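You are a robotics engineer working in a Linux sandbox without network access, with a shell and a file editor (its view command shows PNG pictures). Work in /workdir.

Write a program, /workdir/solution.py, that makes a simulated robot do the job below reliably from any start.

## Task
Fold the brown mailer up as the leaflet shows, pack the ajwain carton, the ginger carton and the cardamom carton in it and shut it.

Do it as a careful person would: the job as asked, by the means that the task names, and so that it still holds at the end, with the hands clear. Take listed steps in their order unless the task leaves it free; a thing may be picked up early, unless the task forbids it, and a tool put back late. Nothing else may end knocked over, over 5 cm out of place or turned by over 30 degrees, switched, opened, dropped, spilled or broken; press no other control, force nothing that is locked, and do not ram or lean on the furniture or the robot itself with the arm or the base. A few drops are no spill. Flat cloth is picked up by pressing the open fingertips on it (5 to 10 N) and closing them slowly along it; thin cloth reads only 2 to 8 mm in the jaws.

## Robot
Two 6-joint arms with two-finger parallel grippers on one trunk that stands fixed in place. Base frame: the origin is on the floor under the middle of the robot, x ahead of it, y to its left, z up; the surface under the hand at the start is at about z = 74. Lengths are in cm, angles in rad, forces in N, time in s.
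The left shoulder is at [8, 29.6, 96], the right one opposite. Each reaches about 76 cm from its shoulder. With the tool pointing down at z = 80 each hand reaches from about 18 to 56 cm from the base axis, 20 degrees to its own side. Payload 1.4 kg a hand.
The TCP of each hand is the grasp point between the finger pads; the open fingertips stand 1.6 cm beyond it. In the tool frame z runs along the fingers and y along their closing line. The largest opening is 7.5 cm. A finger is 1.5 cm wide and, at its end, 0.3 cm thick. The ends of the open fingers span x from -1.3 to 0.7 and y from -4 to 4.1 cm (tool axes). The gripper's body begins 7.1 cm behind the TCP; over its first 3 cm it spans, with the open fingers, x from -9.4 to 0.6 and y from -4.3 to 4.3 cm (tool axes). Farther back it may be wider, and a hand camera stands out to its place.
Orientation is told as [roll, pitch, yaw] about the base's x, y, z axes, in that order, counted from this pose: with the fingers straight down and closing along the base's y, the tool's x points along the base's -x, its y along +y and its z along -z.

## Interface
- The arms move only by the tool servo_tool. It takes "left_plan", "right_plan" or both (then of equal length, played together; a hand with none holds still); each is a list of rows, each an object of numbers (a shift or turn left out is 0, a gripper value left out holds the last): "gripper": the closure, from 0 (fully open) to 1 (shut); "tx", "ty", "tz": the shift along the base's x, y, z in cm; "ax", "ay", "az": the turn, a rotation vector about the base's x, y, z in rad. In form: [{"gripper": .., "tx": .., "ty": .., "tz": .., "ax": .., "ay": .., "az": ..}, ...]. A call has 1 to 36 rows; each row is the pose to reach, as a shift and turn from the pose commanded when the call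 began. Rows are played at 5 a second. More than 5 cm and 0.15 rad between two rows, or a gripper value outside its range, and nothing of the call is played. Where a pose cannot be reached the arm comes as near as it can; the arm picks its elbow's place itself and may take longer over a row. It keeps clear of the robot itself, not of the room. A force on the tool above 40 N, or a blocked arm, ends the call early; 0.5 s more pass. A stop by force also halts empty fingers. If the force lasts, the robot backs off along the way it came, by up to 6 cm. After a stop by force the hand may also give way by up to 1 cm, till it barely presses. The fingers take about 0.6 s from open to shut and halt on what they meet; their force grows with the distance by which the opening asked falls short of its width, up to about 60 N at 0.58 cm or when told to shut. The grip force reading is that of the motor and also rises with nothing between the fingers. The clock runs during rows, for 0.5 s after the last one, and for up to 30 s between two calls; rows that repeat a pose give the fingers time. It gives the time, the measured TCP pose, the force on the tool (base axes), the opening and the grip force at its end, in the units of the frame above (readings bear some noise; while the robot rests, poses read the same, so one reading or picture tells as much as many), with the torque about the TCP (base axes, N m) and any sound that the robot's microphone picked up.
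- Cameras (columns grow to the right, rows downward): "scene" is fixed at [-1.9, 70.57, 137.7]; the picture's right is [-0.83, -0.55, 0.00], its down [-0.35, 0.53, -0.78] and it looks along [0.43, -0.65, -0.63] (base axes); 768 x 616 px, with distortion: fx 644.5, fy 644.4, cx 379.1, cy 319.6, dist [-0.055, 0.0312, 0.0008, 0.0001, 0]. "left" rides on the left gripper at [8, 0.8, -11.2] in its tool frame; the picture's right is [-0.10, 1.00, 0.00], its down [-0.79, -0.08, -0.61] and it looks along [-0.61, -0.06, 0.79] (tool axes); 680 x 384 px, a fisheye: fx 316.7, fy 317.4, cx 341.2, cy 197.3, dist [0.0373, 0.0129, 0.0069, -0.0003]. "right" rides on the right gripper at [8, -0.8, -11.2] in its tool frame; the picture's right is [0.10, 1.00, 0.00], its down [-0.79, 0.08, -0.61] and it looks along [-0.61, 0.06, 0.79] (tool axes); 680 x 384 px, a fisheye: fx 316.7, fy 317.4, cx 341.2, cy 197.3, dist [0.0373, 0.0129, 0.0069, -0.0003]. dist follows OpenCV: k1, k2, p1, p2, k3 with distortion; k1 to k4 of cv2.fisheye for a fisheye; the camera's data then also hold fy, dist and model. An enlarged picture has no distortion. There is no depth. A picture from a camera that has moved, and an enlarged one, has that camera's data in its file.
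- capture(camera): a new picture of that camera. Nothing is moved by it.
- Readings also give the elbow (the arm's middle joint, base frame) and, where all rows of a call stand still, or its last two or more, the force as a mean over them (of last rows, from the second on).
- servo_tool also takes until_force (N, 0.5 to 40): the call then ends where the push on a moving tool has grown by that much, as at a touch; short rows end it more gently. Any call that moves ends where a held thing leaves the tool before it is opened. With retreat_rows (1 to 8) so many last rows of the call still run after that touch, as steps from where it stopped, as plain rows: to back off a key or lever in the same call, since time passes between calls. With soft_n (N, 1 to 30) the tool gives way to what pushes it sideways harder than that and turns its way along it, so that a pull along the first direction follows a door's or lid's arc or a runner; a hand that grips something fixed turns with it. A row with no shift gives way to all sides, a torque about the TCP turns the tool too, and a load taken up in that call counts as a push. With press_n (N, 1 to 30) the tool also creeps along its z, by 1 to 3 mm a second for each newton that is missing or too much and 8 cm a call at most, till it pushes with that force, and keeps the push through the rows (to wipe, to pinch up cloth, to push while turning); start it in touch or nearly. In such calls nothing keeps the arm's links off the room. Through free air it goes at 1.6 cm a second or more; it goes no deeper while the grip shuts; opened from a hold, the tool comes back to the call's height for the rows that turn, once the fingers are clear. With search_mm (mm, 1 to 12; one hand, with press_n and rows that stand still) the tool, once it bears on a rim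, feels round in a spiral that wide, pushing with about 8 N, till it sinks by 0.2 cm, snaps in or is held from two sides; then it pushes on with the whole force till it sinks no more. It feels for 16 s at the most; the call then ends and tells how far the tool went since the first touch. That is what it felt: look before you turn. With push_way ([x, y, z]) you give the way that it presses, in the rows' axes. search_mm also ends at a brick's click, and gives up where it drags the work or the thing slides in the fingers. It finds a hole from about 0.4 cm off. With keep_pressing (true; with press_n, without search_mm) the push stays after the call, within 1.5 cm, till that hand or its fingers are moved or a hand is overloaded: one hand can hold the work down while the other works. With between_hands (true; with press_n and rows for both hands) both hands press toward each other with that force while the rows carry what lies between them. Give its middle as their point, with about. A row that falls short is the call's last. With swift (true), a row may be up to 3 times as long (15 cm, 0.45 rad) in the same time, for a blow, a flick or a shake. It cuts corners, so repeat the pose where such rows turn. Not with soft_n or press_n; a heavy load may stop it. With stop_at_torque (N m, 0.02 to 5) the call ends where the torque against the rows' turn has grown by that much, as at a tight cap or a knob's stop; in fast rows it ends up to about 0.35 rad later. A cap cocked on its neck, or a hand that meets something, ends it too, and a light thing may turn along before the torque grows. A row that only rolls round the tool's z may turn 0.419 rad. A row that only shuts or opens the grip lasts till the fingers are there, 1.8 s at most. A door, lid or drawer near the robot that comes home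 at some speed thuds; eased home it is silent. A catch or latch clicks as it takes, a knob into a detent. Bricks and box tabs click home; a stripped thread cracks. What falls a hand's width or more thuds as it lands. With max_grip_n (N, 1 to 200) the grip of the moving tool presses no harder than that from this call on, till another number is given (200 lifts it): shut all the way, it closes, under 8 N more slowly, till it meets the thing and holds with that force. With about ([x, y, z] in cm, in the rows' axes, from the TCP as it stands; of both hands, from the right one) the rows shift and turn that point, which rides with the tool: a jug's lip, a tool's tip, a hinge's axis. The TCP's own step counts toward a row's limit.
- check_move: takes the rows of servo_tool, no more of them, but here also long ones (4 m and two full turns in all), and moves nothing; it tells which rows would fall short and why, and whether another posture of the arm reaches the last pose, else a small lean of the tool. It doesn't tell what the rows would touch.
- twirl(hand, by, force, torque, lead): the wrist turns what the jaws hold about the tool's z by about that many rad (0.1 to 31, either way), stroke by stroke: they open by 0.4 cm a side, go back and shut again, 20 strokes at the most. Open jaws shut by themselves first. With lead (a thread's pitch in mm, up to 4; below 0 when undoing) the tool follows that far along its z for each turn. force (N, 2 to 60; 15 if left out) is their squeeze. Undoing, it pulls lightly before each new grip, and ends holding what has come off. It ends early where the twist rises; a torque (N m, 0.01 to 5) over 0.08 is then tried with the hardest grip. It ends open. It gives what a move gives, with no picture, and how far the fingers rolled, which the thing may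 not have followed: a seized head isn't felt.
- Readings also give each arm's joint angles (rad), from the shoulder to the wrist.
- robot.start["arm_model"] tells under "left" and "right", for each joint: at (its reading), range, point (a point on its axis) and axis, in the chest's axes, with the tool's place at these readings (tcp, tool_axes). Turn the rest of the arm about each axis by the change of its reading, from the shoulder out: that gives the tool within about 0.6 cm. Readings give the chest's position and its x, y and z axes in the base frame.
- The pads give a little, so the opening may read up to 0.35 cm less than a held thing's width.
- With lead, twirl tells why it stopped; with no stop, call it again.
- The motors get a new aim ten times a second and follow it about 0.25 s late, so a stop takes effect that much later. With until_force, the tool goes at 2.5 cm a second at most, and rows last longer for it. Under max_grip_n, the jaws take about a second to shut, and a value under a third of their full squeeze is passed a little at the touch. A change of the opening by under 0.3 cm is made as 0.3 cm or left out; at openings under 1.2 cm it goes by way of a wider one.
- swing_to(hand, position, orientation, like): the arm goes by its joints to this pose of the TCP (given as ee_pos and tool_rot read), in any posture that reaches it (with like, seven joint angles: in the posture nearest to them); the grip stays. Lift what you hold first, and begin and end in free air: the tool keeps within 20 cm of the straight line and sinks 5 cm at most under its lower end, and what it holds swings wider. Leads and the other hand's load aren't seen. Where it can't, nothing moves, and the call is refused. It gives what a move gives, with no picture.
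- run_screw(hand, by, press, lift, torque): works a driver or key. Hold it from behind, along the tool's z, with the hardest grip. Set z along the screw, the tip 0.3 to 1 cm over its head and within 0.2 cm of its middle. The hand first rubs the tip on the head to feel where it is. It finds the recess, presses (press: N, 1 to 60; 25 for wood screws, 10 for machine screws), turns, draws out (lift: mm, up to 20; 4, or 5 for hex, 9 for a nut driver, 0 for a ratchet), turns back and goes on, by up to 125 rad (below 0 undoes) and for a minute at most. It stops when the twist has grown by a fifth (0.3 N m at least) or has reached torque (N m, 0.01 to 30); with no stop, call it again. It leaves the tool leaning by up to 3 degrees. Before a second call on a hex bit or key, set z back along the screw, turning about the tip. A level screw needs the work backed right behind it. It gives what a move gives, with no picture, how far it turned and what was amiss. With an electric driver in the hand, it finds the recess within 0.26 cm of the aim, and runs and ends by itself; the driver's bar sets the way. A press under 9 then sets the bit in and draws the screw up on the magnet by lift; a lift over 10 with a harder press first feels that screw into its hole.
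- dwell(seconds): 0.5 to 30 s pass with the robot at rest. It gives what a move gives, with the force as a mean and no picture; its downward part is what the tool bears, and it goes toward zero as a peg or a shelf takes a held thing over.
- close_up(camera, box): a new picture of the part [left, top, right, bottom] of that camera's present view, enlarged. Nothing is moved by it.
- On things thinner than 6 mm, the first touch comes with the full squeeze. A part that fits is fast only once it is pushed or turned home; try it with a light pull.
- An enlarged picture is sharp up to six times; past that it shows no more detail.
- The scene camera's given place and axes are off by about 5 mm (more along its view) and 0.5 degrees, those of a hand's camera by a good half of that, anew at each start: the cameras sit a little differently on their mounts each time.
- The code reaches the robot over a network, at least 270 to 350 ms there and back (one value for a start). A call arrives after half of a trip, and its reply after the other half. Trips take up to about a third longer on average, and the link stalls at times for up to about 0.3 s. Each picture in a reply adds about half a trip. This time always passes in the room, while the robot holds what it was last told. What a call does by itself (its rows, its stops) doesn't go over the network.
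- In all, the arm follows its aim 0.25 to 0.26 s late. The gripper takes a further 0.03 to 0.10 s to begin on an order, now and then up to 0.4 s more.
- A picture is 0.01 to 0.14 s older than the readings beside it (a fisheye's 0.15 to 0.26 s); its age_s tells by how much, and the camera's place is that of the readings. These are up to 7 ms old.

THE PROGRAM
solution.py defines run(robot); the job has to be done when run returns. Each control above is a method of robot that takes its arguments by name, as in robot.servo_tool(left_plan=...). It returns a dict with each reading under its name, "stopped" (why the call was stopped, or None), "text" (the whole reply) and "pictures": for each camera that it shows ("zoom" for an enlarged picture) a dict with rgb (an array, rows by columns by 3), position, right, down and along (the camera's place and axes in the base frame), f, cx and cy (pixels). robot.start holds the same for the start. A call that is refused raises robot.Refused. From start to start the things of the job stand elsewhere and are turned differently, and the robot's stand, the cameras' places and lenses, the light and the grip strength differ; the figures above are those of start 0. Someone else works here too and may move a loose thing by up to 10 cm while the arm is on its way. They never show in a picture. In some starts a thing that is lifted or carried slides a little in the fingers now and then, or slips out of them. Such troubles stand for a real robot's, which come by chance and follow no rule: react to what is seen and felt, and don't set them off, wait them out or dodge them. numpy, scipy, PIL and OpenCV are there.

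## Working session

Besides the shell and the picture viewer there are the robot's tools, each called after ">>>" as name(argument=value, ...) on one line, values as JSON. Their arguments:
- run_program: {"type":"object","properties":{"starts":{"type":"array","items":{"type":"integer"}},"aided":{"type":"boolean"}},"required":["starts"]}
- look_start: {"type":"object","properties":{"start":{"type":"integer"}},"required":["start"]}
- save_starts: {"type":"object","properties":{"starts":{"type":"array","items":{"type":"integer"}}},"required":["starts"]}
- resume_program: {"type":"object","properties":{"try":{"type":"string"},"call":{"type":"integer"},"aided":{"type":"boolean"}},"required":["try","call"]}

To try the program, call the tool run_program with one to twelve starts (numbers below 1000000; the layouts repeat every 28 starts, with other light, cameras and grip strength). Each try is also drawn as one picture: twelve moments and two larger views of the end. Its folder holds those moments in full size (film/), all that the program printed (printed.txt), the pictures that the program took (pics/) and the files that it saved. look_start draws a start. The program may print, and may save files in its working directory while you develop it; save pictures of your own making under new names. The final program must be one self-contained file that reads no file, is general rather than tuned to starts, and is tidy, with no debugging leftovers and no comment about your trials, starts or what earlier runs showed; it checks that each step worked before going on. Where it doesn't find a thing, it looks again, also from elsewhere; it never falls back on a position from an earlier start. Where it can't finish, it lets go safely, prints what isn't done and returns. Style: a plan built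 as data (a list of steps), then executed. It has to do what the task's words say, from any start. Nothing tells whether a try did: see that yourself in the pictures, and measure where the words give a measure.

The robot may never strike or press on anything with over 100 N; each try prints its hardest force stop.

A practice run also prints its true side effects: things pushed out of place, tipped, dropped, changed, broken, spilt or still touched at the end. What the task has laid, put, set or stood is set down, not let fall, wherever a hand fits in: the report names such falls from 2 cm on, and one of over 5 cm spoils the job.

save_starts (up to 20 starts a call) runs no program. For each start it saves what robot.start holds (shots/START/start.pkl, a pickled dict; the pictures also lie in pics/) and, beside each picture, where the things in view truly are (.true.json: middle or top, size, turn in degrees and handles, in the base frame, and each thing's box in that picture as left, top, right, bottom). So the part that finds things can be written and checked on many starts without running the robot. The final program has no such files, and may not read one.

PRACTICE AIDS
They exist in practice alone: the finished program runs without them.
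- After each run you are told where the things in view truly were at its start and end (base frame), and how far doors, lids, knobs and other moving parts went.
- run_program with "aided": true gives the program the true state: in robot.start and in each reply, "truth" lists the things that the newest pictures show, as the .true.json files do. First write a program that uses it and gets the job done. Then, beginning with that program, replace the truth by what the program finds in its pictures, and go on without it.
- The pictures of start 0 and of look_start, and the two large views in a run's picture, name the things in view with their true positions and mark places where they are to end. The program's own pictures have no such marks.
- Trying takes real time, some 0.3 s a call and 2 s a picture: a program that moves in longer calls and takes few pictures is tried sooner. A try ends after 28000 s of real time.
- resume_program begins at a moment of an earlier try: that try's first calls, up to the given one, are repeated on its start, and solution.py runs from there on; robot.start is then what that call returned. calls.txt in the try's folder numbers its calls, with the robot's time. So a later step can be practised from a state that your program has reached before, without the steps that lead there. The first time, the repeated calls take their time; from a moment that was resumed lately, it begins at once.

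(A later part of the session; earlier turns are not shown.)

>>> run_program(starts=[225,234,235,236,237,238,239,240,241,242,243,244])

```text
start 225: the program ran to its end; ended at 1368 s after 633 calls; force stops 0; side effects: none; picture: runs/127_start225/film.png
truly, at the start (base frame, cm): brown mailer middle [42.8, 8.8, 74.1], turned 59.0 degrees; ajwain carton middle [38.8, 38.5, 74.8], turned -61.0 degrees; brown mailer inside top [42.4, 9.0, 74.3], turned 59.0 degrees; ginger carton middle [54.5, 40.0, 74.8], turned 123.0 degrees; cardamom carton middle [48.8, -18.8, 74.8], turned 157.0 degrees; brown mailer left back ear middle [28.7, 3.2, 74.1], turned to 0.0 degrees (shut 90.0, open 0.0); brown mailer right lid wing middle [32.8, 28.0, 74.1], turned to 0.0 degrees (shut 90.0, open 0.0); brown mailer left wall top middle [33.8, -6.2, 74.1], turned to 0.0 degrees (shut 90.0, open 0.0); brown mailer left outer wall middle [35.9, -2.8, 74.1], turned to -0.0 degrees (shut 90.0, open 0.0); brown mailer lid middle [26.9, 18.3, 74.1], turned to -0.0 degrees (shut 90.0, open 0.0); brown mailer tuck flap middle [19.4, 22.8, 74.1], turned to -0.0 degrees (shut 90.0, open 0.0); brown mailer left inner wall middle [31.8, -9.6, 74.1], turned to 0.0 degrees (shut 90.0, open 0.0); brown mailer left lid wing middle [21.1, 8.4, 74.1], turned to 0.0 degrees (shut 90.0, open 0.0); brown mailer right back ear middle [41.0, 23.8, 74.1], turned to 0.0 degrees (shut 90.0, open 0.0); brown mailer back wall middle [34.8, 13.6, 74.1], turned to -0.0 degrees (shut 90.0, open 0.0); brown mailer left front ear middle [44.5, -6.2, 74.1], turned to -0.0 degrees (shut 90.0, open 0.0)
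truly, at the end (base frame, cm): brown mailer right wall top middle [40.6, -9.7, 81.5], turned to 90.0 degrees (shut 90.0, open 0.0); brown mailer left wall top middle [40.9, 9.3, 81.4], turned to 92.9 degrees (shut 90.0, open 0.0); brown mailer right outer wall middle [40.6, -10.0, 77.8], turned to 89.6 degrees (shut 90.0, open 0.0); brown mailer right lid wing middle [40.9, -8.8, 78.5], turned to 90.8 degrees (shut 90.0, open 0.0); brown mailer right inner wall middle [40.7, -9.3, 77.9], turned to 89.4 degrees (shut 90.0, open 0.0); brown mailer left outer wall middle [40.9, 9.7, 77.8], turned to 89.6 degrees (shut 90.0, open 0.0); brown mailer left lid wing middle [41.1, 8.5, 78.5], turned to 90.4 degrees (shut 90.0, open 0.0); brown mailer left inner wall middle [40.9, 9.0, 77.8], turned to 86.5 degrees (shut 90.0, open 0.0); brown mailer lid middle [40.8, -0.2, 81.2], turned to 91.5 degrees (shut 90.0, open 0.0); brown mailer back wall middle [46.4, -0.3, 77.8], turned to 90.9 degrees (shut 90.0, open 0.0); brown mailer tuck flap middle [35.4, -0.1, 77.7], turned to 88.2 degrees (shut 90.0, open 0.0); brown mailer front wall middle [35.1, -0.1, 77.8], turned to 89.4 degrees (shut 90.0, open 0.0); leaflet middle [81.6, 15.8, 87.3], turned -82.0 degrees
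truly, parts that move: brown mailer left back ear turns from 90 (shut) to 0 (open) degrees: 0 at the start, -71.4 to 152 on the way, 89.5 at the end; brown mailer right lid wing turns from 90 (shut) to 0 (open) degrees: 0 at the start, -5.2 to 152.2 on the way, 90.8 at the end; brown mailer left wall top turns from 90 (shut) to 0 (open) degrees: 0 at the start, 0 to 99.3 on the way, 92.9 at the end; brown mailer left outer wall turns from 90 (shut) to 0 (open) degrees: -0 at the start, -0 to 90.3 on the way, 89.6 at the end; brown mailer lid turns from 90 (shut) to 0 (open) degrees: -0 at the start, -35 to 91.5 on the way, 91.5 at the end; brown mailer tuck flap turns from 90 (shut) to 0 (open) degrees: -0 at the start, -0 to 88.2 on the way, 88.2 at the end; brown mailer left inner wall turns from 90 (shut) to 0 (open) degrees: 0 at the start, 0 to 107.4 on the way, 86.5 at the end; brown mailer left lid wing turns from 90 (shut) to 0 (open) degrees: 0 at the start, -7.3 to 151.7 on the way, 90.4 at the end
The mailer is folded, packed and shut.

start 234: the program ran to its end; ended at 1233 s after 563 calls; force stops 0; side effects: none; picture: runs/127_start234/film.png
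truly, at the start (base frame, cm): brown mailer middle [39.7, -3.9, 74.1], turned -90.0 degrees; ajwain carton middle [54.0, 22.6, 74.8], turned 70.0 degrees; brown mailer inside top [40.1, -3.9, 74.3], turned -90.0 degrees; ginger carton middle [53.2, 43.0, 74.8], turned -74.0 degrees; cardamom carton middle [31.2, -36.4, 74.8], turned -90.0 degrees; brown mailer front wall middle [30.4, -3.9, 74.1], turned to -0.0 degrees (shut 90.0, open 0.0); brown mailer right front ear middle [30.6, -15.9, 74.1], turned to -0.0 degrees (shut 90.0, open 0.0); brown mailer right outer wall middle [39.8, -17.4, 74.1], turned to -0.0 degrees (shut 90.0, open 0.0); brown mailer right wall top middle [39.8, -21.4, 74.1], turned to 0.0 degrees (shut 90.0, open 0.0); brown mailer left front ear middle [30.4, 8.1, 74.1], turned to -0.0 degrees (shut 90.0, open 0.0); brown mailer back wall middle [49.0, -3.8, 74.1], turned to -0.0 degrees (shut 90.0, open 0.0); brown mailer right inner wall middle [39.8, -25.3, 74.1], turned to 0.0 degrees (shut 90.0, open 0.0); brown mailer right back ear middle [48.9, -15.8, 74.1], turned to 0.0 degrees (shut 90.0, open 0.0); brown mailer left outer wall middle [39.6, 9.6, 74.1], turned to -0.0 degrees (shut 90.0, open 0.0); brown mailer left wall top middle [39.6, 13.6, 74.1], turned to 0.0 degrees (shut 90.0, open 0.0); brown mailer left back ear middle [48.8, 8.2, 74.1], turned to 0.0 degrees (shut 90.0, open 0.0)
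truly, at the end (base frame, cm): brown mailer left wall top middle [40.3, 9.4, 81.4], turned to 90.8 degrees (shut 90.0, open 0.0); brown mailer right wall top middle [39.2, -9.7, 81.4], turned to 90.8 degrees (shut 90.0, open 0.0); brown mailer left outer wall middle [40.3, 9.7, 77.8], turned to 89.6 degrees (shut 90.0, open 0.0); brown mailer right outer wall middle [39.2, -10.0, 77.8], turned to 89.6 degrees (shut 90.0, open 0.0); brown mailer left lid wing middle [40.5, 8.5, 78.6], turned to 90.5 degrees (shut 90.0, open 0.0); brown mailer right lid wing middle [39.4, -8.8, 78.6], turned to 90.4 degrees (shut 90.0, open 0.0); brown mailer left inner wall middle [40.3, 9.0, 77.8], turned to 88.7 degrees (shut 90.0, open 0.0); brown mailer right inner wall middle [39.2, -9.3, 77.8], turned to 88.7 degrees (shut 90.0, open 0.0); brown mailer lid middle [39.8, -0.2, 81.3], turned to 90.8 degrees (shut 90.0, open 0.0); brown mailer back wall middle [45.3, -0.5, 77.8], turned to 90.9 degrees (shut 90.0, open 0.0); brown mailer tuck flap middle [34.4, 0.2, 77.8], turned to 88.8 degrees (shut 90.0, open 0.0); brown mailer front wall middle [34.1, 0.2, 77.8], turned to 89.4 degrees (shut 90.0, open 0.0)
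truly, parts that move: brown mailer front wall turns from 90 (shut) to 0 (open) degrees: -0 at the start, -0 to 154.4 on the way, 89.4 at the end; brown mailer right front ear turns from 90 (shut) to 0 (open) degrees: -0 at the start, -55.9 to 162 on the way, 89.5 at the end; brown mailer right outer wall turns from 90 (shut) to 0 (open) degrees: -0 at the start, -0 to 90.3 on the way, 89.6 at the end; brown mailer right wall top turns from 90 (shut) to 0 (open) degrees: 0 at the start, 0 to 99.4 on the way, 90.8 at the end; brown mailer left front ear turns from 90 (shut) to 0 (open) degrees: -0 at the start, -55.9 to 154.1 on the way, 89.5 at the end; brown mailer back wall turns from 90 (shut) to 0 (open) degrees: -0 at the start, -0 to 157.3 on the way, 90.9 at the end; brown mailer right inner wall turns from 90 (shut) to 0 (open) degrees: 0 at the start, 0 to 110.6 on the way, 88.7 at the end; brown mailer right back ear turns from 90 (shut) to 0 (open) degrees: 0 at the start, -65.3 to 154.3 on the way, 89.5 at the end
The mailer is folded, packed and shut.

start 235: the program ran to its end; ended at 1208 s after 546 calls; force stops 0; side effects: none; picture: runs/127_start235/film.png
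truly, at the start (base frame, cm): brown mailer middle [36.9, 6.4, 74.1], turned -65.0 degrees; ajwain carton middle [42.5, 42.5, 74.8], turned -5.0 degrees; brown mailer inside top [37.3, 6.5, 74.3], turned -65.0 degrees; ginger carton middle [40.3, 32.7, 74.8], turned -4.0 degrees; cardamom carton middle [37.3, -37.2, 74.8], turned 104.0 degrees; brown mailer front wall middle [28.5, 2.5, 74.1], turned to 0.0 degrees (shut 90.0, open 0.0); brown mailer right front ear middle [33.6, -8.4, 74.1], turned to -0.0 degrees (shut 90.0, open 0.0); brown mailer right outer wall middle [42.5, -5.9, 74.1], turned to -0.0 degrees (shut 90.0, open 0.0); brown mailer left wall top middle [29.7, 22.3, 74.1], turned to 0.0 degrees (shut 90.0, open 0.0); brown mailer left inner wall middle [28.0, 25.8, 74.1], turned to 0.0 degrees (shut 90.0, open 0.0); brown mailer left outer wall middle [31.3, 18.6, 74.1], turned to -0.0 degrees (shut 90.0, open 0.0); brown mailer left back ear middle [40.3, 21.1, 74.1], turned to 0.0 degrees (shut 90.0, open 0.0); brown mailer left front ear middle [23.6, 13.5, 74.1], turned to -0.0 degrees (shut 90.0, open 0.0); brown mailer right wall top middle [44.2, -9.5, 74.1], turned to 0.0 degrees (shut 90.0, open 0.0); brown mailer right inner wall middle [45.8, -13.1, 74.1], turned to 0.0 degrees (shut 90.0, open 0.0); brown mailer left lid wing middle [48.9, 24.4, 74.1], turned to 0.0 degrees (shut 90.0, open 0.0)
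truly, at the end (base frame, cm): brown mailer right wall top middle [39.9, -9.2, 81.4], turned to 90.4 degrees (shut 90.0, open 0.0); brown mailer left wall top middle [39.6, 9.8, 81.4], turned to 92.8 degrees (shut 90.0, open 0.0); brown mailer right outer wall middle [39.9, -9.6, 77.8], turned to 89.6 degrees (shut 90.0, open 0.0); brown mailer left outer wall middle [39.6, 10.1, 77.8], turned to 89.6 degrees (shut 90.0, open 0.0); brown mailer right lid wing middle [40.1, -8.4, 78.5], turned to 90.9 degrees (shut 90.0, open 0.0); brown mailer right inner wall middle [39.9, -8.9, 77.9], turned to 89.0 degrees (shut 90.0, open 0.0); brown mailer left lid wing middle [39.8, 8.9, 78.5], turned to 91.0 degrees (shut 90.0, open 0.0); brown mailer left inner wall middle [39.6, 9.4, 77.8], turned to 86.6 degrees (shut 90.0, open 0.0); brown mailer lid middle [39.8, 0.3, 81.2], turned to 91.5 degrees (shut 90.0, open 0.0); brown mailer back wall middle [45.3, 0.4, 77.8], turned to 90.9 degrees (shut 90.0, open 0.0); brown mailer tuck flap middle [34.4, 0.2, 77.7], turned to 88.1 degrees (shut 90.0, open 0.0); brown mailer front wall middle [34.1, 0.2, 77.8], turned to 89.4 degrees (shut 90.0, open 0.0)
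truly, parts that move: brown mailer front wall turns from 90 (shut) to 0 (open) degrees: 0 at the start, 0 to 153.1 on the way, 89.4 at the end; brown mailer right front ear turns from 90 (shut) to 0 (open) degrees: -0 at the start, -51 to 158.6 on the way, 89.5 at the end; brown mailer right outer wall turns from 90 (shut) to 0 (open) degrees: -0 at the start, -0 to 90.4 on the way, 89.6 at the end; brown mailer left wall top turns from 90 (shut) to 0 (open) degrees: 0 at the start, 0 to 99.4 on the way, 92.8 at the end; brown mailer left inner wall turns from 90 (shut) to 0 (open) degrees: 0 at the start, 0 to 108 on the way, 86.6 at the end; brown mailer left outer wall turns from 90 (shut) to 0 (open) degrees: -0 at the start, -0 to 90.3 on the way, 89.6 at the end; brown mailer left back ear turns from 90 (shut) to 0 (open) degrees: 0 at the start, -69.6 to 152 on the way, 89.5 at the end; brown mailer left front ear turns from 90 (shut) to 0 (open) degrees: -0 at the start, -51 to 154.8 on the way, 89.5 at the end
The mailer is folded, packed and shut.

start 236: the program ran to its end; ended at 1289 s after 576 calls; force stops 0; side effects: none; picture: runs/127_start236/film.png
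truly, at the start (base frame, cm): brown mailer middle [35.5, -16.6, 74.1], turned -45.0 degrees; ajwain carton middle [37.2, 27.9, 74.8], turned 44.0 degrees; brown mailer inside top [35.8, -16.3, 74.3], turned -45.0 degrees; ginger carton middle [51.1, 22.9, 74.8], turned -146.0 degrees; cardamom carton middle [37.5, -42.8, 74.8], turned 104.0 degrees; brown mailer front wall middle [28.9, -23.1, 74.1], turned to 0.0 degrees (shut 90.0, open 0.0); brown mailer left inner wall middle [20.4, -1.4, 74.1], turned to 0.0 degrees (shut 90.0, open 0.0); brown mailer left front ear middle [20.5, -14.5, 74.1], turned to -0.0 degrees (shut 90.0, open 0.0); brown mailer left back ear middle [33.5, -1.6, 74.1], turned to 0.0 degrees (shut 90.0, open 0.0); brown mailer left outer wall middle [26.0, -7.0, 74.1], turned to -0.0 degrees (shut 90.0, open 0.0); brown mailer left wall top middle [23.2, -4.2, 74.1], turned to 0.0 degrees (shut 90.0, open 0.0); brown mailer left lid wing middle [40.5, 4.5, 74.1], turned to 0.0 degrees (shut 90.0, open 0.0); brown mailer back wall middle [42.1, -10.0, 74.1], turned to -0.0 degrees (shut 90.0, open 0.0); brown mailer right front ear middle [37.5, -31.6, 74.1], turned to -0.0 degrees (shut 90.0, open 0.0); brown mailer right outer wall middle [45.0, -26.2, 74.1], turned to -0.0 degrees (shut 90.0, open 0.0); brown mailer right back ear middle [50.5, -18.7, 74.1], turned to 0.0 degrees (shut 90.0, open 0.0)
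truly, at the end (base frame, cm): brown mailer left wall top middle [41.4, 9.7, 81.5], turned to 90.0 degrees (shut 90.0, open 0.0); brown mailer right wall top middle [41.1, -9.4, 81.4], turned to 90.8 degrees (shut 90.0, open 0.0); brown mailer left outer wall middle [41.4, 10.0, 77.8], turned to 89.6 degrees (shut 90.0, open 0.0); brown mailer right outer wall middle [41.1, -9.7, 77.8], turned to 89.6 degrees (shut 90.0, open 0.0); brown mailer left lid wing middle [41.6, 8.8, 78.5], turned to 89.8 degrees (shut 90.0, open 0.0); brown mailer right lid wing middle [41.3, -8.5, 78.5], turned to 90.6 degrees (shut 90.0, open 0.0); brown mailer left inner wall middle [41.4, 9.3, 77.9], turned to 89.4 degrees (shut 90.0, open 0.0); brown mailer right inner wall middle [41.1, -9.0, 77.8], turned to 88.6 degrees (shut 90.0, open 0.0); brown mailer lid middle [41.3, 0.1, 81.2], turned to 91.5 degrees (shut 90.0, open 0.0); brown mailer back wall middle [46.8, 0.0, 77.8], turned to 90.9 degrees (shut 90.0, open 0.0); brown mailer front wall middle [35.6, 0.2, 77.8], turned to 89.4 degrees (shut 90.0, open 0.0)
truly, parts that move: brown mailer front wall turns from 90 (shut) to 0 (open) degrees: 0 at the start, 0 to 149.5 on the way, 89.4 at the end; brown mailer left inner wall turns from 90 (shut) to 0 (open) degrees: 0 at the start, 0 to 110.4 on the way, 89.4 at the end; brown mailer left front ear turns from 90 (shut) to 0 (open) degrees: -0 at the start, -38 to 150.6 on the way, 89.5 at the end; brown mailer left back ear turns from 90 (shut) to 0 (open) degrees: 0 at the start, -33.6 to 157 on the way, 89.5 at the end; brown mailer left outer wall turns from 90 (shut) to 0 (open) degrees: -0 at the start, -0 to 90.4 on the way, 89.6 at the end; brown mailer left wall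 top turns from 90 (shut) to 0 (open) degrees: 0 at the start, 0 to 98.1 on the way, 90 at the end; brown mailer left lid wing turns from 90 (shut) to 0 (open) degrees: 0 at the start, 0 to 150.8 on the way, 89.8 at the end; brown mailer back wall turns from 90 (shut) to 0 (open) degrees: -0 at the start, -0 to 148.5 on the way, 90.9 at the end
The mailer is folded, packed and shut.

start 237: the program ran to its end; ended at 1291 s after 603 calls; force stops 1, the hardest at 40 N; side effects: none; picture: runs/127_start237/film.png
truly, at the start (base frame, cm): brown mailer middle [36.2, 8.0, 74.1], turned 134.0 degrees; ajwain carton middle [34.5, 38.3, 74.8], turned -171.0 degrees; brown mailer inside top [36.0, 7.7, 74.3], turned 134.0 degrees; ginger carton middle [49.6, 32.3, 74.8], turned -144.0 degrees; cardamom carton middle [47.7, -33.5, 74.8], turned 0.0 degrees; brown mailer right front ear middle [34.4, 23.0, 74.1], turned to -0.0 degrees (shut 90.0, open 0.0); brown mailer lid middle [23.1, -4.9, 74.1], turned to -0.0 degrees (shut 90.0, open 0.0); brown mailer right wall top middle [24.0, 20.5, 74.1], turned to 0.0 degrees (shut 90.0, open 0.0); brown mailer right inner wall middle [21.3, 23.3, 74.1], turned to 0.0 degrees (shut 90.0, open 0.0); brown mailer right outer wall middle [26.8, 17.7, 74.1], turned to -0.0 degrees (shut 90.0, open 0.0); brown mailer back wall middle [29.6, 1.5, 74.1], turned to -0.0 degrees (shut 90.0, open 0.0); brown mailer left lid wing middle [31.1, -13.0, 74.1], turned to 0.0 degrees (shut 90.0, open 0.0); brown mailer left back ear middle [38.1, -7.0, 74.1], turned to 0.0 degrees (shut 90.0, open 0.0); brown mailer tuck flap middle [16.8, -11.0, 74.1], turned to -0.0 degrees (shut 90.0, open 0.0); brown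 mailer right lid wing middle [15.1, 3.3, 74.1], turned to 0.0 degrees (shut 90.0, open 0.0); brown mailer right back ear middle [21.3, 10.2, 74.1], turned to -0.0 degrees (shut 90.0, open 0.0)
truly, at the end (base frame, cm): brown mailer left wall top middle [42.4, 9.9, 81.5], turned to 90.0 degrees (shut 90.0, open 0.0); brown mailer right wall top middle [42.1, -9.2, 81.4], turned to 91.1 degrees (shut 90.0, open 0.0); brown mailer left outer wall middle [42.5, 10.2, 77.8], turned to 89.6 degrees (shut 90.0, open 0.0); brown mailer left lid wing middle [42.6, 9.0, 78.5], turned to 90.6 degrees (shut 90.0, open 0.0); brown mailer right outer wall middle [42.1, -9.5, 77.8], turned to 89.6 degrees (shut 90.0, open 0.0); brown mailer left inner wall middle [42.4, 9.5, 77.9], turned to 89.5 degrees (shut 90.0, open 0.0); brown mailer right lid wing middle [42.4, -8.3, 78.5], turned to 91.5 degrees (shut 90.0, open 0.0); brown mailer right inner wall middle [42.1, -8.8, 77.8], turned to 88.3 degrees (shut 90.0, open 0.0); brown mailer lid middle [42.3, 0.3, 81.2], turned to 91.5 degrees (shut 90.0, open 0.0); brown mailer front wall middle [36.6, 0.4, 77.8], turned to 89.4 degrees (shut 90.0, open 0.0); brown mailer tuck flap middle [36.9, 0.4, 77.7], turned to 88.1 degrees (shut 90.0, open 0.0); brown mailer back wall middle [47.9, 0.2, 77.8], turned to 90.9 degrees (shut 90.0, open 0.0); leaflet middle [82.8, -16.3, 87.3], turned -96.0 degrees
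truly, parts that move: brown mailer right front ear turns from 90 (shut) to 0 (open) degrees: -0 at the start, -61 to 155.4 on the way, 89.5 at the end; brown mailer lid turns from 90 (shut) to 0 (open) degrees: -0 at the start, -32.7 to 91.5 on the way, 91.5 at the end; brown mailer right wall top turns from 90 (shut) to 0 (open) degrees: 0 at the start, 0 to 99.3 on the way, 91.1 at the end; brown mailer right inner wall turns from 90 (shut) to 0 (open) degrees: 0 at the start, 0 to 110.8 on the way, 88.3 at the end; brown mailer right outer wall turns from 90 (shut) to 0 (open) degrees: -0 at the start, -0 to 90.3 on the way, 89.6 at the end; brown mailer back wall turns from 90 (shut) to 0 (open) degrees: -0 at the start, -0 to 158.3 on the way, 90.9 at the end; brown mailer left lid wing turns from 90 (shut) to 0 (open) degrees: 0 at the start, -6.3 to 152 on the way, 90.6 at the end; brown mailer left back ear turns from 90 (shut) to 0 (open) degrees: 0 at the start, -68.6 to 151.9 on the way, 89.5 at the end
The mailer is folded, packed and shut.

start 238: the program ran to its end; ended at 1254 s after 573 calls; force stops 0; side effects: none; picture: runs/127_start238/film.png
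truly, at the start (base frame, cm): brown mailer middle [36.5, -8.1, 74.1], turned -61.0 degrees; ajwain carton middle [32.1, 26.6, 74.8], turned 167.0 degrees; brown mailer inside top [36.9, -7.9, 74.3], turned -61.0 degrees; ginger carton middle [57.3, 28.3, 74.8], turned -66.0 degrees; cardamom carton middle [42.1, -36.9, 74.8], turned 128.0 degrees; brown mailer front wall middle [28.4, -12.6, 74.1], turned to 0.0 degrees (shut 90.0, open 0.0); brown mailer right front ear middle [34.3, -23.1, 74.1], turned to -0.0 degrees (shut 90.0, open 0.0); brown mailer left front ear middle [22.7, -2.0, 74.1], turned to -0.0 degrees (shut 90.0, open 0.0); brown mailer right outer wall middle [43.1, -19.9, 74.1], turned to -0.0 degrees (shut 90.0, open 0.0); brown mailer left inner wall middle [26.1, 10.6, 74.1], turned to 0.0 degrees (shut 90.0, open 0.0); brown mailer left wall top middle [28.0, 7.2, 74.1], turned to 0.0 degrees (shut 90.0, open 0.0); brown mailer left outer wall middle [30.0, 3.7, 74.1], turned to -0.0 degrees (shut 90.0, open 0.0); brown mailer back wall middle [44.7, -3.6, 74.1], turned to -0.0 degrees (shut 90.0, open 0.0); brown mailer left back ear middle [38.7, 6.8, 74.1], turned to 0.0 degrees (shut 90.0, open 0.0); brown mailer right wall top middle [45.0, -23.4, 74.1], turned to 0.0 degrees (shut 90.0, open 0.0); brown mailer right back ear middle [50.4, -14.2, 74.1], turned to 0.0 degrees (shut 90.0, open 0.0)
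truly, at the end (base frame, cm): brown mailer right wall top middle [39.9, -10.5, 81.4], turned to 91.1 degrees (shut 90.0, open 0.0); brown mailer left wall top middle [40.5, 8.5, 81.4], turned to 93.8 degrees (shut 90.0, open 0.0); brown mailer right outer wall middle [39.8, -10.9, 77.8], turned to 89.6 degrees (shut 90.0, open 0.0); brown mailer right lid wing middle [40.1, -9.7, 78.5], turned to 91.2 degrees (shut 90.0, open 0.0); brown mailer right inner wall middle [39.9, -10.1, 77.8], turned to 88.3 degrees (shut 90.0, open 0.0); brown mailer left outer wall middle [40.5, 8.8, 77.8], turned to 89.6 degrees (shut 90.0, open 0.0); brown mailer left lid wing middle [40.7, 7.6, 78.5], turned to 91.4 degrees (shut 90.0, open 0.0); brown mailer left inner wall middle [40.5, 8.1, 77.8], turned to 85.6 degrees (shut 90.0, open 0.0); brown mailer lid middle [40.2, -1.0, 81.2], turned to 91.5 degrees (shut 90.0, open 0.0); brown mailer back wall middle [45.8, -1.2, 77.8], turned to 91.0 degrees (shut 90.0, open 0.0); brown mailer front wall middle [34.5, -0.8, 77.8], turned to 89.4 degrees (shut 90.0, open 0.0)
truly, parts that move: brown mailer front wall turns from 90 (shut) to 0 (open) degrees: 0 at the start, 0 to 153 on the way, 89.4 at the end; brown mailer right front ear turns from 90 (shut) to 0 (open) degrees: -0 at the start, -50.9 to 157.1 on the way, 89.5 at the end; brown mailer left front ear turns from 90 (shut) to 0 (open) degrees: -0 at the start, -50.9 to 154.6 on the way, 89.5 at the end; brown mailer right outer wall turns from 90 (shut) to 0 (open) degrees: -0 at the start, -0 to 90.4 on the way, 89.6 at the end; brown mailer left inner wall turns from 90 (shut) to 0 (open) degrees: 0 at the start, 0 to 106.7 on the way, 85.6 at the end; brown mailer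 left wall top turns from 90 (shut) to 0 (open) degrees: 0 at the start, 0 to 99.4 on the way, 93.8 at the end; brown mailer left outer wall turns from 90 (shut) to 0 (open) degrees: -0 at the start, -0 to 90.3 on the way, 89.6 at the end; brown mailer back wall turns from 90 (shut) to 0 (open) degrees: -0 at the start, -0 to 158.6 on the way, 91 at the end
The mailer is folded, packed and shut.

start 239: the program ran to its end; ended at 1199 s after 538 calls; force stops 0; side effects: none; picture: runs/127_start239/film.png
truly, at the start (base frame, cm): brown mailer middle [43.4, 12.4, 74.1], turned 48.0 degrees; ajwain carton middle [32.1, 44.7, 74.8], turned -98.0 degrees; brown mailer inside top [43.1, 12.7, 74.3], turned 48.0 degrees; ginger carton middle [41.9, 47.8, 74.8], turned -37.0 degrees; cardamom carton middle [44.5, -16.1, 74.8], turned -113.0 degrees; brown mailer left inner wall middle [29.0, -3.5, 74.1], turned to 0.0 degrees (shut 90.0, open 0.0); brown mailer left wall top middle [31.6, -0.6, 74.1], turned to 0.0 degrees (shut 90.0, open 0.0); brown mailer right lid wing middle [37.4, 33.2, 74.1], turned to 0.0 degrees (shut 90.0, open 0.0); brown mailer lid middle [29.7, 24.8, 74.1], turned to -0.0 degrees (shut 90.0, open 0.0); brown mailer left outer wall middle [34.3, 2.4, 74.1], turned to -0.0 degrees (shut 90.0, open 0.0); brown mailer tuck flap middle [23.2, 30.6, 74.1], turned to -0.0 degrees (shut 90.0, open 0.0); brown mailer left back ear middle [28.5, 9.6, 74.1], turned to 0.0 degrees (shut 90.0, open 0.0); brown mailer back wall middle [36.5, 18.6, 74.1], turned to -0.0 degrees (shut 90.0, open 0.0); brown mailer right back ear middle [44.6, 27.4, 74.1], turned to 0.0 degrees (shut 90.0, open 0.0); brown mailer left front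 ear middle [42.1, -2.7, 74.1], turned to -0.0 degrees (shut 90.0, open 0.0); brown mailer left lid wing middle [22.1, 16.3, 74.1], turned to 0.0 degrees (shut 90.0, open 0.0)
truly, at the end (base frame, cm): brown mailer right wall top middle [41.2, -9.7, 81.4], turned to 91.0 degrees (shut 90.0, open 0.0); brown mailer left wall top middle [41.0, 9.3, 81.4], turned to 93.1 degrees (shut 90.0, open 0.0); brown mailer right outer wall middle [41.2, -10.1, 77.8], turned to 89.6 degrees (shut 90.0, open 0.0); brown mailer right lid wing middle [41.4, -8.9, 78.5], turned to 90.4 degrees (shut 90.0, open 0.0); brown mailer right inner wall middle [41.2, -9.4, 77.8], turned to 88.4 degrees (shut 90.0, open 0.0); brown mailer left outer wall middle [41.0, 9.6, 77.8], turned to 89.6 degrees (shut 90.0, open 0.0); brown mailer left lid wing middle [41.2, 8.4, 78.5], turned to 90.8 degrees (shut 90.0, open 0.0); brown mailer left inner wall middle [41.0, 8.9, 77.8], turned to 86.3 degrees (shut 90.0, open 0.0); brown mailer lid middle [41.1, -0.2, 81.2], turned to 91.4 degrees (shut 90.0, open 0.0); brown mailer back wall middle [46.7, -0.1, 77.8], turned to 91.0 degrees (shut 90.0, open 0.0); brown mailer tuck flap middle [35.7, -0.3, 77.7], turned to 88.2 degrees (shut 90.0, open 0.0); brown mailer front wall middle [35.4, -0.3, 77.8], turned to 89.3 degrees (shut 90.0, open 0.0)
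truly, parts that move: brown mailer left inner wall turns from 90 (shut) to 0 (open) degrees: 0 at the start, 0 to 110.4 on the way, 86.3 at the end; brown mailer left wall top turns from 90 (shut) to 0 (open) degrees: 0 at the start, 0 to 99.6 on the way, 93.1 at the end; brown mailer right lid wing turns from 90 (shut) to 0 (open) degrees: 0 at the start, -4.8 to 151.7 on the way, 90.4 at the end; brown mailer lid turns from 90 (shut) to 0 (open) degrees: -0 at the start, -33.6 to 91.4 on the way, 91.4 at the end; brown mailer left outer wall turns from 90 (shut) to 0 (open) degrees: -0 at the start, -0.1 to 90.3 on the way, 89.6 at the end; brown mailer tuck flap turns from 90 (shut) to 0 (open) degrees: -0 at the start, -0 to 88.2 on the way, 88.2 at the end; brown mailer left back ear turns from 90 (shut) to 0 (open) degrees: 0 at the start, -70.9 to 152 on the way, 89.5 at the end; brown mailer back wall turns from 90 (shut) to 0 (open) degrees: -0 at the start, -0 to 159 on the way, 91 at the end
The mailer is folded, packed and shut.

start 240: the program ran to its end; ended at 1272 s after 571 calls; force stops 0; side effects: none; picture: runs/127_start240/film.png
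truly, at the start (base frame, cm): brown mailer middle [46.5, -9.3, 74.1], turned 46.0 degrees; ajwain carton middle [36.8, 27.3, 74.8], turned -123.0 degrees; brown mailer inside top [46.2, -9.0, 74.3], turned 46.0 degrees; ginger carton middle [55.0, 27.6, 74.8], turned 41.0 degrees; cardamom carton middle [42.1, -45.9, 74.8], turned -150.0 degrees; brown mailer tuck flap middle [26.8, 9.5, 74.1], turned to -0.0 degrees (shut 90.0, open 0.0); brown mailer lid middle [33.1, 3.5, 74.1], turned to -0.0 degrees (shut 90.0, open 0.0); brown mailer left back ear middle [31.5, -11.7, 74.1], turned to 0.0 degrees (shut 90.0, open 0.0); brown mailer right lid wing middle [41.0, 11.7, 74.1], turned to 0.0 degrees (shut 90.0, open 0.0); brown mailer left wall top middle [34.4, -21.9, 74.1], turned to 0.0 degrees (shut 90.0, open 0.0); brown mailer left outer wall middle [37.1, -19.0, 74.1], turned to -0.0 degrees (shut 90.0, open 0.0); brown mailer left inner wall middle [31.7, -24.8, 74.1], turned to 0.0 degrees (shut 90.0, open 0.0); brown mailer left lid wing middle [25.3, -4.8, 74.1], turned to 0.0 degrees (shut 90.0, open 0.0); brown mailer back wall middle [39.7, -2.8, 74.1], turned to -0.0 degrees (shut 90.0, open 0.0); brown mailer right back ear middle [48.1, 5.7, 74.1], turned to 0.0 degrees (shut 90.0, open 0.0); brown mailer left front ear middle [44.8, -24.3, 74.1], turned to -0.0 degrees (shut 90.0, open 0.0)
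truly, at the end (base frame, cm): brown mailer right wall top middle [38.8, -10.1, 81.4], turned to 90.7 degrees (shut 90.0, open 0.0); brown mailer left wall top middle [39.6, 8.9, 81.4], turned to 90.6 degrees (shut 90.0, open 0.0); brown mailer right outer wall middle [38.8, -10.5, 77.8], turned to 89.6 degrees (shut 90.0, open 0.0); brown mailer left outer wall middle [39.6, 9.2, 77.8], turned to 89.6 degrees (shut 90.0, open 0.0); brown mailer right lid wing middle [39.1, -9.3, 78.5], turned to 90.8 degrees (shut 90.0, open 0.0); brown mailer right inner wall middle [38.8, -9.7, 77.8], turned to 88.7 degrees (shut 90.0, open 0.0); brown mailer left lid wing middle [39.8, 8.1, 78.5], turned to 89.2 degrees (shut 90.0, open 0.0); brown mailer left inner wall middle [39.6, 8.5, 77.8], turned to 88.8 degrees (shut 90.0, open 0.0); brown mailer lid middle [39.2, -0.6, 81.2], turned to 91.5 degrees (shut 90.0, open 0.0); brown mailer back wall middle [44.8, -0.8, 77.8], turned to 90.9 degrees (shut 90.0, open 0.0); brown mailer front wall middle [33.5, -0.4, 77.8], turned to 89.4 degrees (shut 90.0, open 0.0)
truly, parts that move: brown mailer tuck flap turns from 90 (shut) to 0 (open) degrees: -0 at the start, -0 to 126.4 on the way, 88.1 at the end; brown mailer lid turns from 90 (shut) to 0 (open) degrees: -0 at the start, -32.2 to 91.5 on the way, 91.5 at the end; brown mailer left back ear turns from 90 (shut) to 0 (open) degrees: 0 at the start, -68.5 to 152.3 on the way, 89.5 at the end; brown mailer right lid wing turns from 90 (shut) to 0 (open) degrees: 0 at the start, -4.4 to 152.4 on the way, 90.8 at the end; brown mailer left wall top turns from 90 (shut) to 0 (open) degrees: 0 at the start, 0 to 99.5 on the way, 90.6 at the end; brown mailer left outer wall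 turns from 90 (shut) to 0 (open) degrees: -0 at the start, -0 to 90.3 on the way, 89.6 at the end; brown mailer left inner wall turns from 90 (shut) to 0 (open) degrees: 0 at the start, 0 to 110.7 on the way, 88.8 at the end; brown mailer left lid wing turns from 90 (shut) to 0 (open) degrees: 0 at the start, -2.8 to 151.4 on the way, 89.2 at the end
The mailer is folded, packed and shut.

start 241: the program ran to its end; ended at 1246 s after 556 calls; force stops 0; side effects: none; picture: runs/127_start241/film.png
truly, at the start (base frame, cm): brown mailer middle [42.5, -2.1, 74.1], turned -95.0 degrees; ajwain carton middle [39.5, 36.0, 74.8], turned -95.0 degrees; brown mailer inside top [42.9, -2.2, 74.3], turned -95.0 degrees; ginger carton middle [57.6, 39.5, 74.8], turned 38.0 degrees; cardamom carton middle [51.5, -37.9, 74.8], turned -41.0 degrees; brown mailer right front ear middle [32.4, -13.3, 74.1], turned to -0.0 degrees (shut 90.0, open 0.0); brown mailer left front ear middle [34.5, 10.6, 74.1], turned to -0.0 degrees (shut 90.0, open 0.0); brown mailer left inner wall middle [44.4, 19.2, 74.1], turned to 0.0 degrees (shut 90.0, open 0.0); brown mailer front wall middle [33.3, -1.3, 74.1], turned to -0.0 degrees (shut 90.0, open 0.0); brown mailer left wall top middle [44.1, 15.3, 74.1], turned to 0.0 degrees (shut 90.0, open 0.0); brown mailer right outer wall middle [41.4, -15.6, 74.1], turned to -0.0 degrees (shut 90.0, open 0.0); brown mailer left outer wall middle [43.7, 11.3, 74.1], turned to -0.0 degrees (shut 90.0, open 0.0); brown mailer right wall top middle [41.0, -19.5, 74.1], turned to 0.0 degrees (shut 90.0, open 0.0); brown mailer right inner wall middle [40.7, -23.4, 74.1], turned to 0.0 degrees (shut 90.0, open 0.0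); brown mailer right back ear middle [50.6, -14.9, 74.1], turned to 0.0 degrees (shut 90.0, open 0.0); brown mailer left back ear middle [52.7, 9.1, 74.1], turned to 0.0 degrees (shut 90.0, open 0.0)
truly, at the end (base frame, cm): brown mailer right wall top middle [40.5, -9.7, 81.4], turned to 91.0 degrees (shut 90.0, open 0.0); brown mailer left wall top middle [42.3, 9.3, 81.4], turned to 90.8 degrees (shut 90.0, open 0.0); brown mailer right outer wall middle [40.5, -10.0, 77.8], turned to 89.6 degrees (shut 90.0, open 0.0); brown mailer right lid wing middle [40.8, -8.8, 78.5], turned to 91.1 degrees (shut 90.0, open 0.0); brown mailer left outer wall middle [42.3, 9.6, 77.8], turned to 89.6 degrees (shut 90.0, open 0.0); brown mailer right inner wall middle [40.6, -9.3, 77.8], turned to 88.4 degrees (shut 90.0, open 0.0); brown mailer left lid wing middle [42.4, 8.4, 78.5], turned to 90.4 degrees (shut 90.0, open 0.0); brown mailer left inner wall middle [42.2, 8.9, 77.8], turned to 88.7 degrees (shut 90.0, open 0.0); brown mailer lid middle [41.4, -0.2, 81.2], turned to 91.5 degrees (shut 90.0, open 0.0); brown mailer back wall middle [47.0, -0.7, 77.8], turned to 90.9 degrees (shut 90.0, open 0.0); brown mailer front wall middle [35.7, 0.3, 77.8], turned to 89.4 degrees (shut 90.0, open 0.0)
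truly, parts that move: brown mailer right front ear turns from 90 (shut) to 0 (open) degrees: -0 at the start, -38.8 to 161.2 on the way, 89.5 at the end; brown mailer left front ear turns from 90 (shut) to 0 (open) degrees: -0 at the start, -38.8 to 160.5 on the way, 89.5 at the end; brown mailer left inner wall turns from 90 (shut) to 0 (open) degrees: 0 at the start, 0 to 110.4 on the way, 88.7 at the end; brown mailer front wall turns from 90 (shut) to 0 (open) degrees: -0 at the start, -0 to 149.8 on the way, 89.4 at the end; brown mailer left wall top turns from 90 (shut) to 0 (open) degrees: 0 at the start, 0 to 99.3 on the way, 90.8 at the end; brown mailer right outer wall turns from 90 (shut) to 0 (open) degrees: -0 at the start, -0 to 90.4 on the way, 89.6 at the end; brown mailer left outer wall turns from 90 (shut) to 0 (open) degrees: -0 at the start, -0 to 90.3 on the way, 89.6 at the end; brown mailer right wall top turns from 90 (shut) to 0 (open) degrees: 0 at the start, 0 to 99.3 on the way, 91 at the end
The mailer is folded, packed and shut.

start 242: the program ran to its end; ended at 1300 s after 612 calls; force stops 2, the hardest at 40 N; side effects: none; picture: runs/127_start242/film.png
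truly, at the start (base frame, cm): brown mailer middle [33.2, 0.0, 74.1], turned -112.0 degrees; ajwain carton middle [57.1, 18.7, 74.8], turned 146.0 degrees; brown mailer inside top [33.6, -0.2, 74.3], turned -112.0 degrees; ginger carton middle [36.2, 32.7, 74.8], turned 143.0 degrees; cardamom carton middle [42.6, -28.7, 74.8], turned 168.0 degrees; brown mailer left wall top middle [39.8, 16.2, 74.1], turned to 0.0 degrees (shut 90.0, open 0.0); brown mailer left outer wall middle [38.3, 12.5, 74.1], turned to -0.0 degrees (shut 90.0, open 0.0); brown mailer left inner wall middle [41.3, 19.8, 74.1], turned to 0.0 degrees (shut 90.0, open 0.0); brown mailer left front ear middle [29.3, 14.5, 74.1], turned to -0.0 degrees (shut 90.0, open 0.0); brown mailer left back ear middle [46.2, 7.7, 74.1], turned to 0.0 degrees (shut 90.0, open 0.0); brown mailer front wall middle [24.6, 3.4, 74.1], turned to -0.0 degrees (shut 90.0, open 0.0); brown mailer right outer wall middle [28.2, -12.6, 74.1], turned to -0.0 degrees (shut 90.0, open 0.0); brown mailer right front ear middle [20.2, -7.7, 74.1], turned to -0.0 degrees (shut 90.0, open 0.0); brown mailer right wall top middle [26.7, -16.3, 74.1], turned to 0.0 degrees (shut 90.0, open 0.0); brown mailer right inner wall middle [25.2, -19.9, 74.1], turned to 0.0 degrees (shut 90.0, open 0.0); brown mailer right back ear middle [37.2, -14.6, 74.1], turned to 0.0 degrees (shut 90.0, open 0.0)
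truly, at the end (base frame, cm): brown mailer left wall top middle [41.9, 10.4, 81.4], turned to 90.6 degrees (shut 90.0, open 0.0); brown mailer right wall top middle [41.0, -8.6, 81.5], turned to 89.9 degrees (shut 90.0, open 0.0); brown mailer left outer wall middle [42.0, 10.8, 77.8], turned to 89.6 degrees (shut 90.0, open 0.0); brown mailer left lid wing middle [42.1, 9.5, 78.5], turned to 91.1 degrees (shut 90.0, open 0.0); brown mailer left inner wall middle [41.9, 10.0, 77.9], turned to 88.9 degrees (shut 90.0, open 0.0); brown mailer right outer wall middle [41.0, -8.9, 77.8], turned to 89.6 degrees (shut 90.0, open 0.0); brown mailer right lid wing middle [41.2, -7.7, 78.5], turned to 91.1 degrees (shut 90.0, open 0.0); brown mailer right inner wall middle [41.0, -8.2, 77.9], turned to 89.5 degrees (shut 90.0, open 0.0); brown mailer lid middle [41.5, 0.9, 81.2], turned to 91.5 degrees (shut 90.0, open 0.0); brown mailer front wall middle [35.8, 1.2, 77.8], turned to 89.4 degrees (shut 90.0, open 0.0); brown mailer back wall middle [47.0, 0.6, 77.8], turned to 90.9 degrees (shut 90.0, open 0.0)
truly, parts that move: brown mailer left wall top turns from 90 (shut) to 0 (open) degrees: 0 at the start, 0 to 99.3 on the way, 90.6 at the end; brown mailer left outer wall turns from 90 (shut) to 0 (open) degrees: -0 at the start, -0 to 90.3 on the way, 89.6 at the end; brown mailer left inner wall turns from 90 (shut) to 0 (open) degrees: 0 at the start, 0 to 110.6 on the way, 88.9 at the end; brown mailer left front ear turns from 90 (shut) to 0 (open) degrees: -0 at the start, -48.7 to 154.8 on the way, 89.5 at the end; brown mailer left back ear turns from 90 (shut) to 0 (open) degrees: 0 at the start, -70.5 to 151.7 on the way, 89.5 at the end; brown mailer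 front wall turns from 90 (shut) to 0 (open) degrees: -0 at the start, -0 to 152.4 on the way, 89.4 at the end; brown mailer right outer wall turns from 90 (shut) to 0 (open) degrees: -0 at the start, -0 to 90.4 on the way, 89.6 at the end; brown mailer right front ear turns from 90 (shut) to 0 (open) degrees: -0 at the start, -48.7 to 159.6 on the way, 89.5 at the end
The mailer is folded, packed and shut.

start 243: the program ran to its end; ended at 1223 s after 548 calls; force stops 0; side effects: none; picture: runs/127_start243/film.png
truly, at the start (base frame, cm): brown mailer middle [42.3, 3.1, 74.1], turned -17.0 degrees; ajwain carton middle [39.1, 41.8, 74.8], turned 155.0 degrees; brown mailer inside top [42.4, 3.5, 74.3], turned -17.0 degrees; ginger carton middle [58.1, 36.8, 74.8], turned 127.0 degrees; cardamom carton middle [41.8, -30.4, 74.8], turned -180.0 degrees; brown mailer left front ear middle [28.1, -2.0, 74.1], turned to -0.0 degrees (shut 90.0, open 0.0); brown mailer front wall middle [39.5, -5.8, 74.1], turned to 0.0 degrees (shut 90.0, open 0.0); brown mailer left outer wall middle [29.4, 7.1, 74.1], turned to -0.0 degrees (shut 90.0, open 0.0); brown mailer left wall top middle [25.6, 8.3, 74.1], turned to 0.0 degrees (shut 90.0, open 0.0); brown mailer right front ear middle [51.0, -9.2, 74.1], turned to -0.0 degrees (shut 90.0, open 0.0); brown mailer left inner wall middle [21.9, 9.5, 74.1], turned to 0.0 degrees (shut 90.0, open 0.0); brown mailer left back ear middle [33.6, 15.4, 74.1], turned to 0.0 degrees (shut 90.0, open 0.0); brown mailer back wall middle [45.1, 12.0, 74.1], turned to -0.0 degrees (shut 90.0, open 0.0); brown mailer right outer wall middle [55.2, -1.0, 74.1], turned to -0.0 degrees (shut 90.0, open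 0.0); brown mailer right wall top middle [59.0, -2.1, 74.1], turned to 0.0 degrees (shut 90.0, open 0.0); brown mailer right back ear middle [56.5, 8.2, 74.1], turned to 0.0 degrees (shut 90.0, open 0.0)
truly, at the end (base frame, cm): brown mailer left wall top middle [40.3, 9.9, 81.5], turned to 90.2 degrees (shut 90.0, open 0.0); brown mailer right wall top middle [39.6, -9.1, 81.4], turned to 90.4 degrees (shut 90.0, open 0.0); brown mailer left outer wall middle [40.3, 10.3, 77.8], turned to 89.6 degrees (shut 90.0, open 0.0); brown mailer left lid wing middle [40.4, 9.1, 78.5], turned to 90.8 degrees (shut 90.0, open 0.0); brown mailer left inner wall middle [40.2, 9.6, 77.9], turned to 89.2 degrees (shut 90.0, open 0.0); brown mailer right outer wall middle [39.6, -9.4, 77.8], turned to 89.6 degrees (shut 90.0, open 0.0); brown mailer right lid wing middle [39.8, -8.2, 78.5], turned to 91.0 degrees (shut 90.0, open 0.0); brown mailer right inner wall middle [39.6, -8.7, 77.9], turned to 89.0 degrees (shut 90.0, open 0.0); brown mailer lid middle [40.0, 0.4, 81.2], turned to 91.5 degrees (shut 90.0, open 0.0); brown mailer back wall middle [45.5, 0.2, 77.8], turned to 90.9 degrees (shut 90.0, open 0.0); brown mailer tuck flap middle [34.5, 0.6, 77.7], turned to 88.1 degrees (shut 90.0, open 0.0); brown mailer front wall middle [34.2, 0.6, 77.8], turned to 89.4 degrees (shut 90.0, open 0.0)
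truly, parts that move: brown mailer left front ear turns from 90 (shut) to 0 (open) degrees: -0 at the start, -39.5 to 153.5 on the way, 89.5 at the end; brown mailer front wall turns from 90 (shut) to 0 (open) degrees: 0 at the start, 0 to 150 on the way, 89.4 at the end; brown mailer left outer wall turns from 90 (shut) to 0 (open) degrees: -0 at the start, -0 to 90.3 on the way, 89.6 at the end; brown mailer left wall top turns from 90 (shut) to 0 (open) degrees: 0 at the start, 0 to 99.5 on the way, 90.2 at the end; brown mailer right front ear turns from 90 (shut) to 0 (open) degrees: -0 at the start, -39.5 to 160.2 on the way, 89.5 at the end; brown mailer left inner wall turns from 90 (shut) to 0 (open) degrees: 0 at the start, 0 to 106.3 on the way, 89.2 at the end; brown mailer left back ear turns from 90 (shut) to 0 (open) degrees: 0 at the start, -65 to 153.1 on the way, 89.5 at the end; brown mailer back wall turns from 90 (shut) to 0 (open) degrees: -0 at the start, -0 to 157.2 on the way, 90.9 at the end
The mailer is folded, packed and shut.

start 244: the program ran to its end; ended at 1273 s after 577 calls; force stops 0; side effects: none; picture: runs/127_start244/film.png
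truly, at the start (base frame, cm): brown mailer middle [42.6, 3.2, 74.1], turned 80.0 degrees; ajwain carton middle [27.3, 44.2, 74.8], turned 95.0 degrees; brown mailer inside top [42.2, 3.2, 74.3], turned 80.0 degrees; ginger carton middle [47.0, 36.0, 74.8], turned 40.0 degrees; cardamom carton middle [22.0, -18.2, 74.8], turned 54.0 degrees; brown mailer left lid wing middle [22.4, -4.9, 74.1], turned to 0.0 degrees (shut 90.0, open 0.0); brown mailer left back ear middle [31.4, -7.1, 74.1], turned to 0.0 degrees (shut 90.0, open 0.0); brown mailer back wall middle [33.4, 4.8, 74.1], turned to -0.0 degrees (shut 90.0, open 0.0); brown mailer lid middle [24.4, 6.4, 74.1], turned to -0.0 degrees (shut 90.0, open 0.0); brown mailer left outer wall middle [40.2, -10.1, 74.1], turned to -0.0 degrees (shut 90.0, open 0.0); brown mailer right lid wing middle [26.4, 17.6, 74.1], turned to 0.0 degrees (shut 90.0, open 0.0); brown mailer tuck flap middle [15.8, 7.9, 74.1], turned to -0.0 degrees (shut 90.0, open 0.0); brown mailer left wall top middle [39.5, -14.1, 74.1], turned to 0.0 degrees (shut 90.0, open 0.0); brown mailer right back ear middle [35.6, 16.6, 74.1], turned to 0.0 degrees (shut 90.0, open 0.0); brown mailer left inner wall middle [38.8, -17.9, 74.1], turned to 0.0 degrees (shut 90.0, open 0.0); brown mailer right inner wall middle [46.3, 24.2, 74.1], turned to 0.0 degrees (shut 90.0, open 0.0)
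truly, at the end (base frame, cm): brown mailer right wall top middle [41.4, -9.8, 81.4], turned to 90.7 degrees (shut 90.0, open 0.0); brown mailer left wall top middle [41.5, 9.2, 81.4], turned to 90.8 degrees (shut 90.0, open 0.0); brown mailer right outer wall middle [41.4, -10.1, 77.8], turned to 89.6 degrees (shut 90.0, open 0.0); brown mailer left outer wall middle [41.5, 9.6, 77.8], turned to 89.6 degrees (shut 90.0, open 0.0); brown mailer right lid wing middle [41.6, -8.9, 78.5], turned to 91.4 degrees (shut 90.0, open 0.0); brown mailer left lid wing middle [41.7, 8.4, 78.5], turned to 89.6 degrees (shut 90.0, open 0.0); brown mailer right inner wall middle [41.4, -9.4, 77.8], turned to 88.7 degrees (shut 90.0, open 0.0); brown mailer left inner wall middle [41.5, 8.9, 77.8], turned to 88.7 degrees (shut 90.0, open 0.0); brown mailer lid middle [41.5, -0.3, 81.2], turned to 91.4 degrees (shut 90.0, open 0.0); brown mailer front wall middle [35.8, -0.3, 77.8], turned to 89.3 degrees (shut 90.0, open 0.0); brown mailer back wall middle [47.1, -0.3, 77.8], turned to 91.0 degrees (shut 90.0, open 0.0); leaflet middle [76.9, -1.1, 87.3], turned -91.0 degrees
truly, parts that move: brown mailer left lid wing turns from 90 (shut) to 0 (open) degrees: 0 at the start, -7.6 to 151 on the way, 89.6 at the end; brown mailer left back ear turns from 90 (shut) to 0 (open) degrees: 0 at the start, -68.1 to 153.1 on the way, 89.5 at the end; brown mailer back wall turns from 90 (shut) to 0 (open) degrees: -0 at the start, -0 to 158.2 on the way, 91 at the end; brown mailer lid turns from 90 (shut) to 0 (open) degrees: -0 at the start, -34.5 to 91.4 on the way, 91.4 at the end; brown mailer left outer wall turns from 90 (shut) to 0 (open) degrees: -0 at the start, -0 to 90.3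 on the way, 89.6 at the end; brown mailer right lid wing turns from 90 (shut) to 0 (open) degrees: 0 at the start, -5.3 to 153.2 on the way, 91.4 at the end; brown mailer tuck flap turns from 90 (shut) to 0 (open) degrees: -0 at the start, -0 to 125.3 on the way, 88.3 at the end; brown mailer left wall top turns from 90 (shut) to 0 (open) degrees: 0 at the start, 0 to 98.9 on the way, 90.8 at the end
The mailer is folded, packed and shut.
```

```bash
cd /workdir; cat > tmp/ends.py <<'EOF'
import sys,glob,os
from PIL import Image,ImageDraw
ds=sorted(glob.glob(f'runs/{sys.argv[1]}_*')); W=Image.new('RGB',(6*230,((len(ds)+2)//3)*230))
for i,d in enumerate(ds):
    fs=sorted(glob.glob(d+'/pics/*_right.png'),key=lambda f:int(os.path.basename(f).split('_')[0]))
    for j,k in enumerate((int(sys.argv[2]) if len(sys.argv)>2 else -4,-2)):
        im=Image.open(fs[k]).crop((240,20,470,250)); ImageDraw.Draw(im).text((3,3),d.split('start')[1],fill='yellow'); W.paste(im,((i%3*2+j)*230,i//3*230))
W.save('tmp/a.png')
EOF
python3 tmp/ends.py 127; for d in runs/127_*; do echo $d $(cat $d/printed.txt) $(grep -c swing_to $d/calls.txt); done
```

```text
runs/127_start225 The mailer is folded, packed and shut. 0
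runs/127_start234 The mailer is folded, packed and shut. 2
runs/127_start235 The mailer is folded, packed and shut. 0
runs/127_start236 The mailer is folded, packed and shut. 2
runs/127_start237 The mailer is folded, packed and shut. 2
runs/127_start238 The mailer is folded, packed and shut. 0
runs/127_start239 The mailer is folded, packed and shut. 0
runs/127_start240 The mailer is folded, packed and shut. 0
runs/127_start241 The mailer is folded, packed and shut. 2
runs/127_start242 The mailer is folded, packed and shut. 4
runs/127_start243 The mailer is folded, packed and shut. 0
runs/127_start244 The mailer is folded, packed and shut. 0
```

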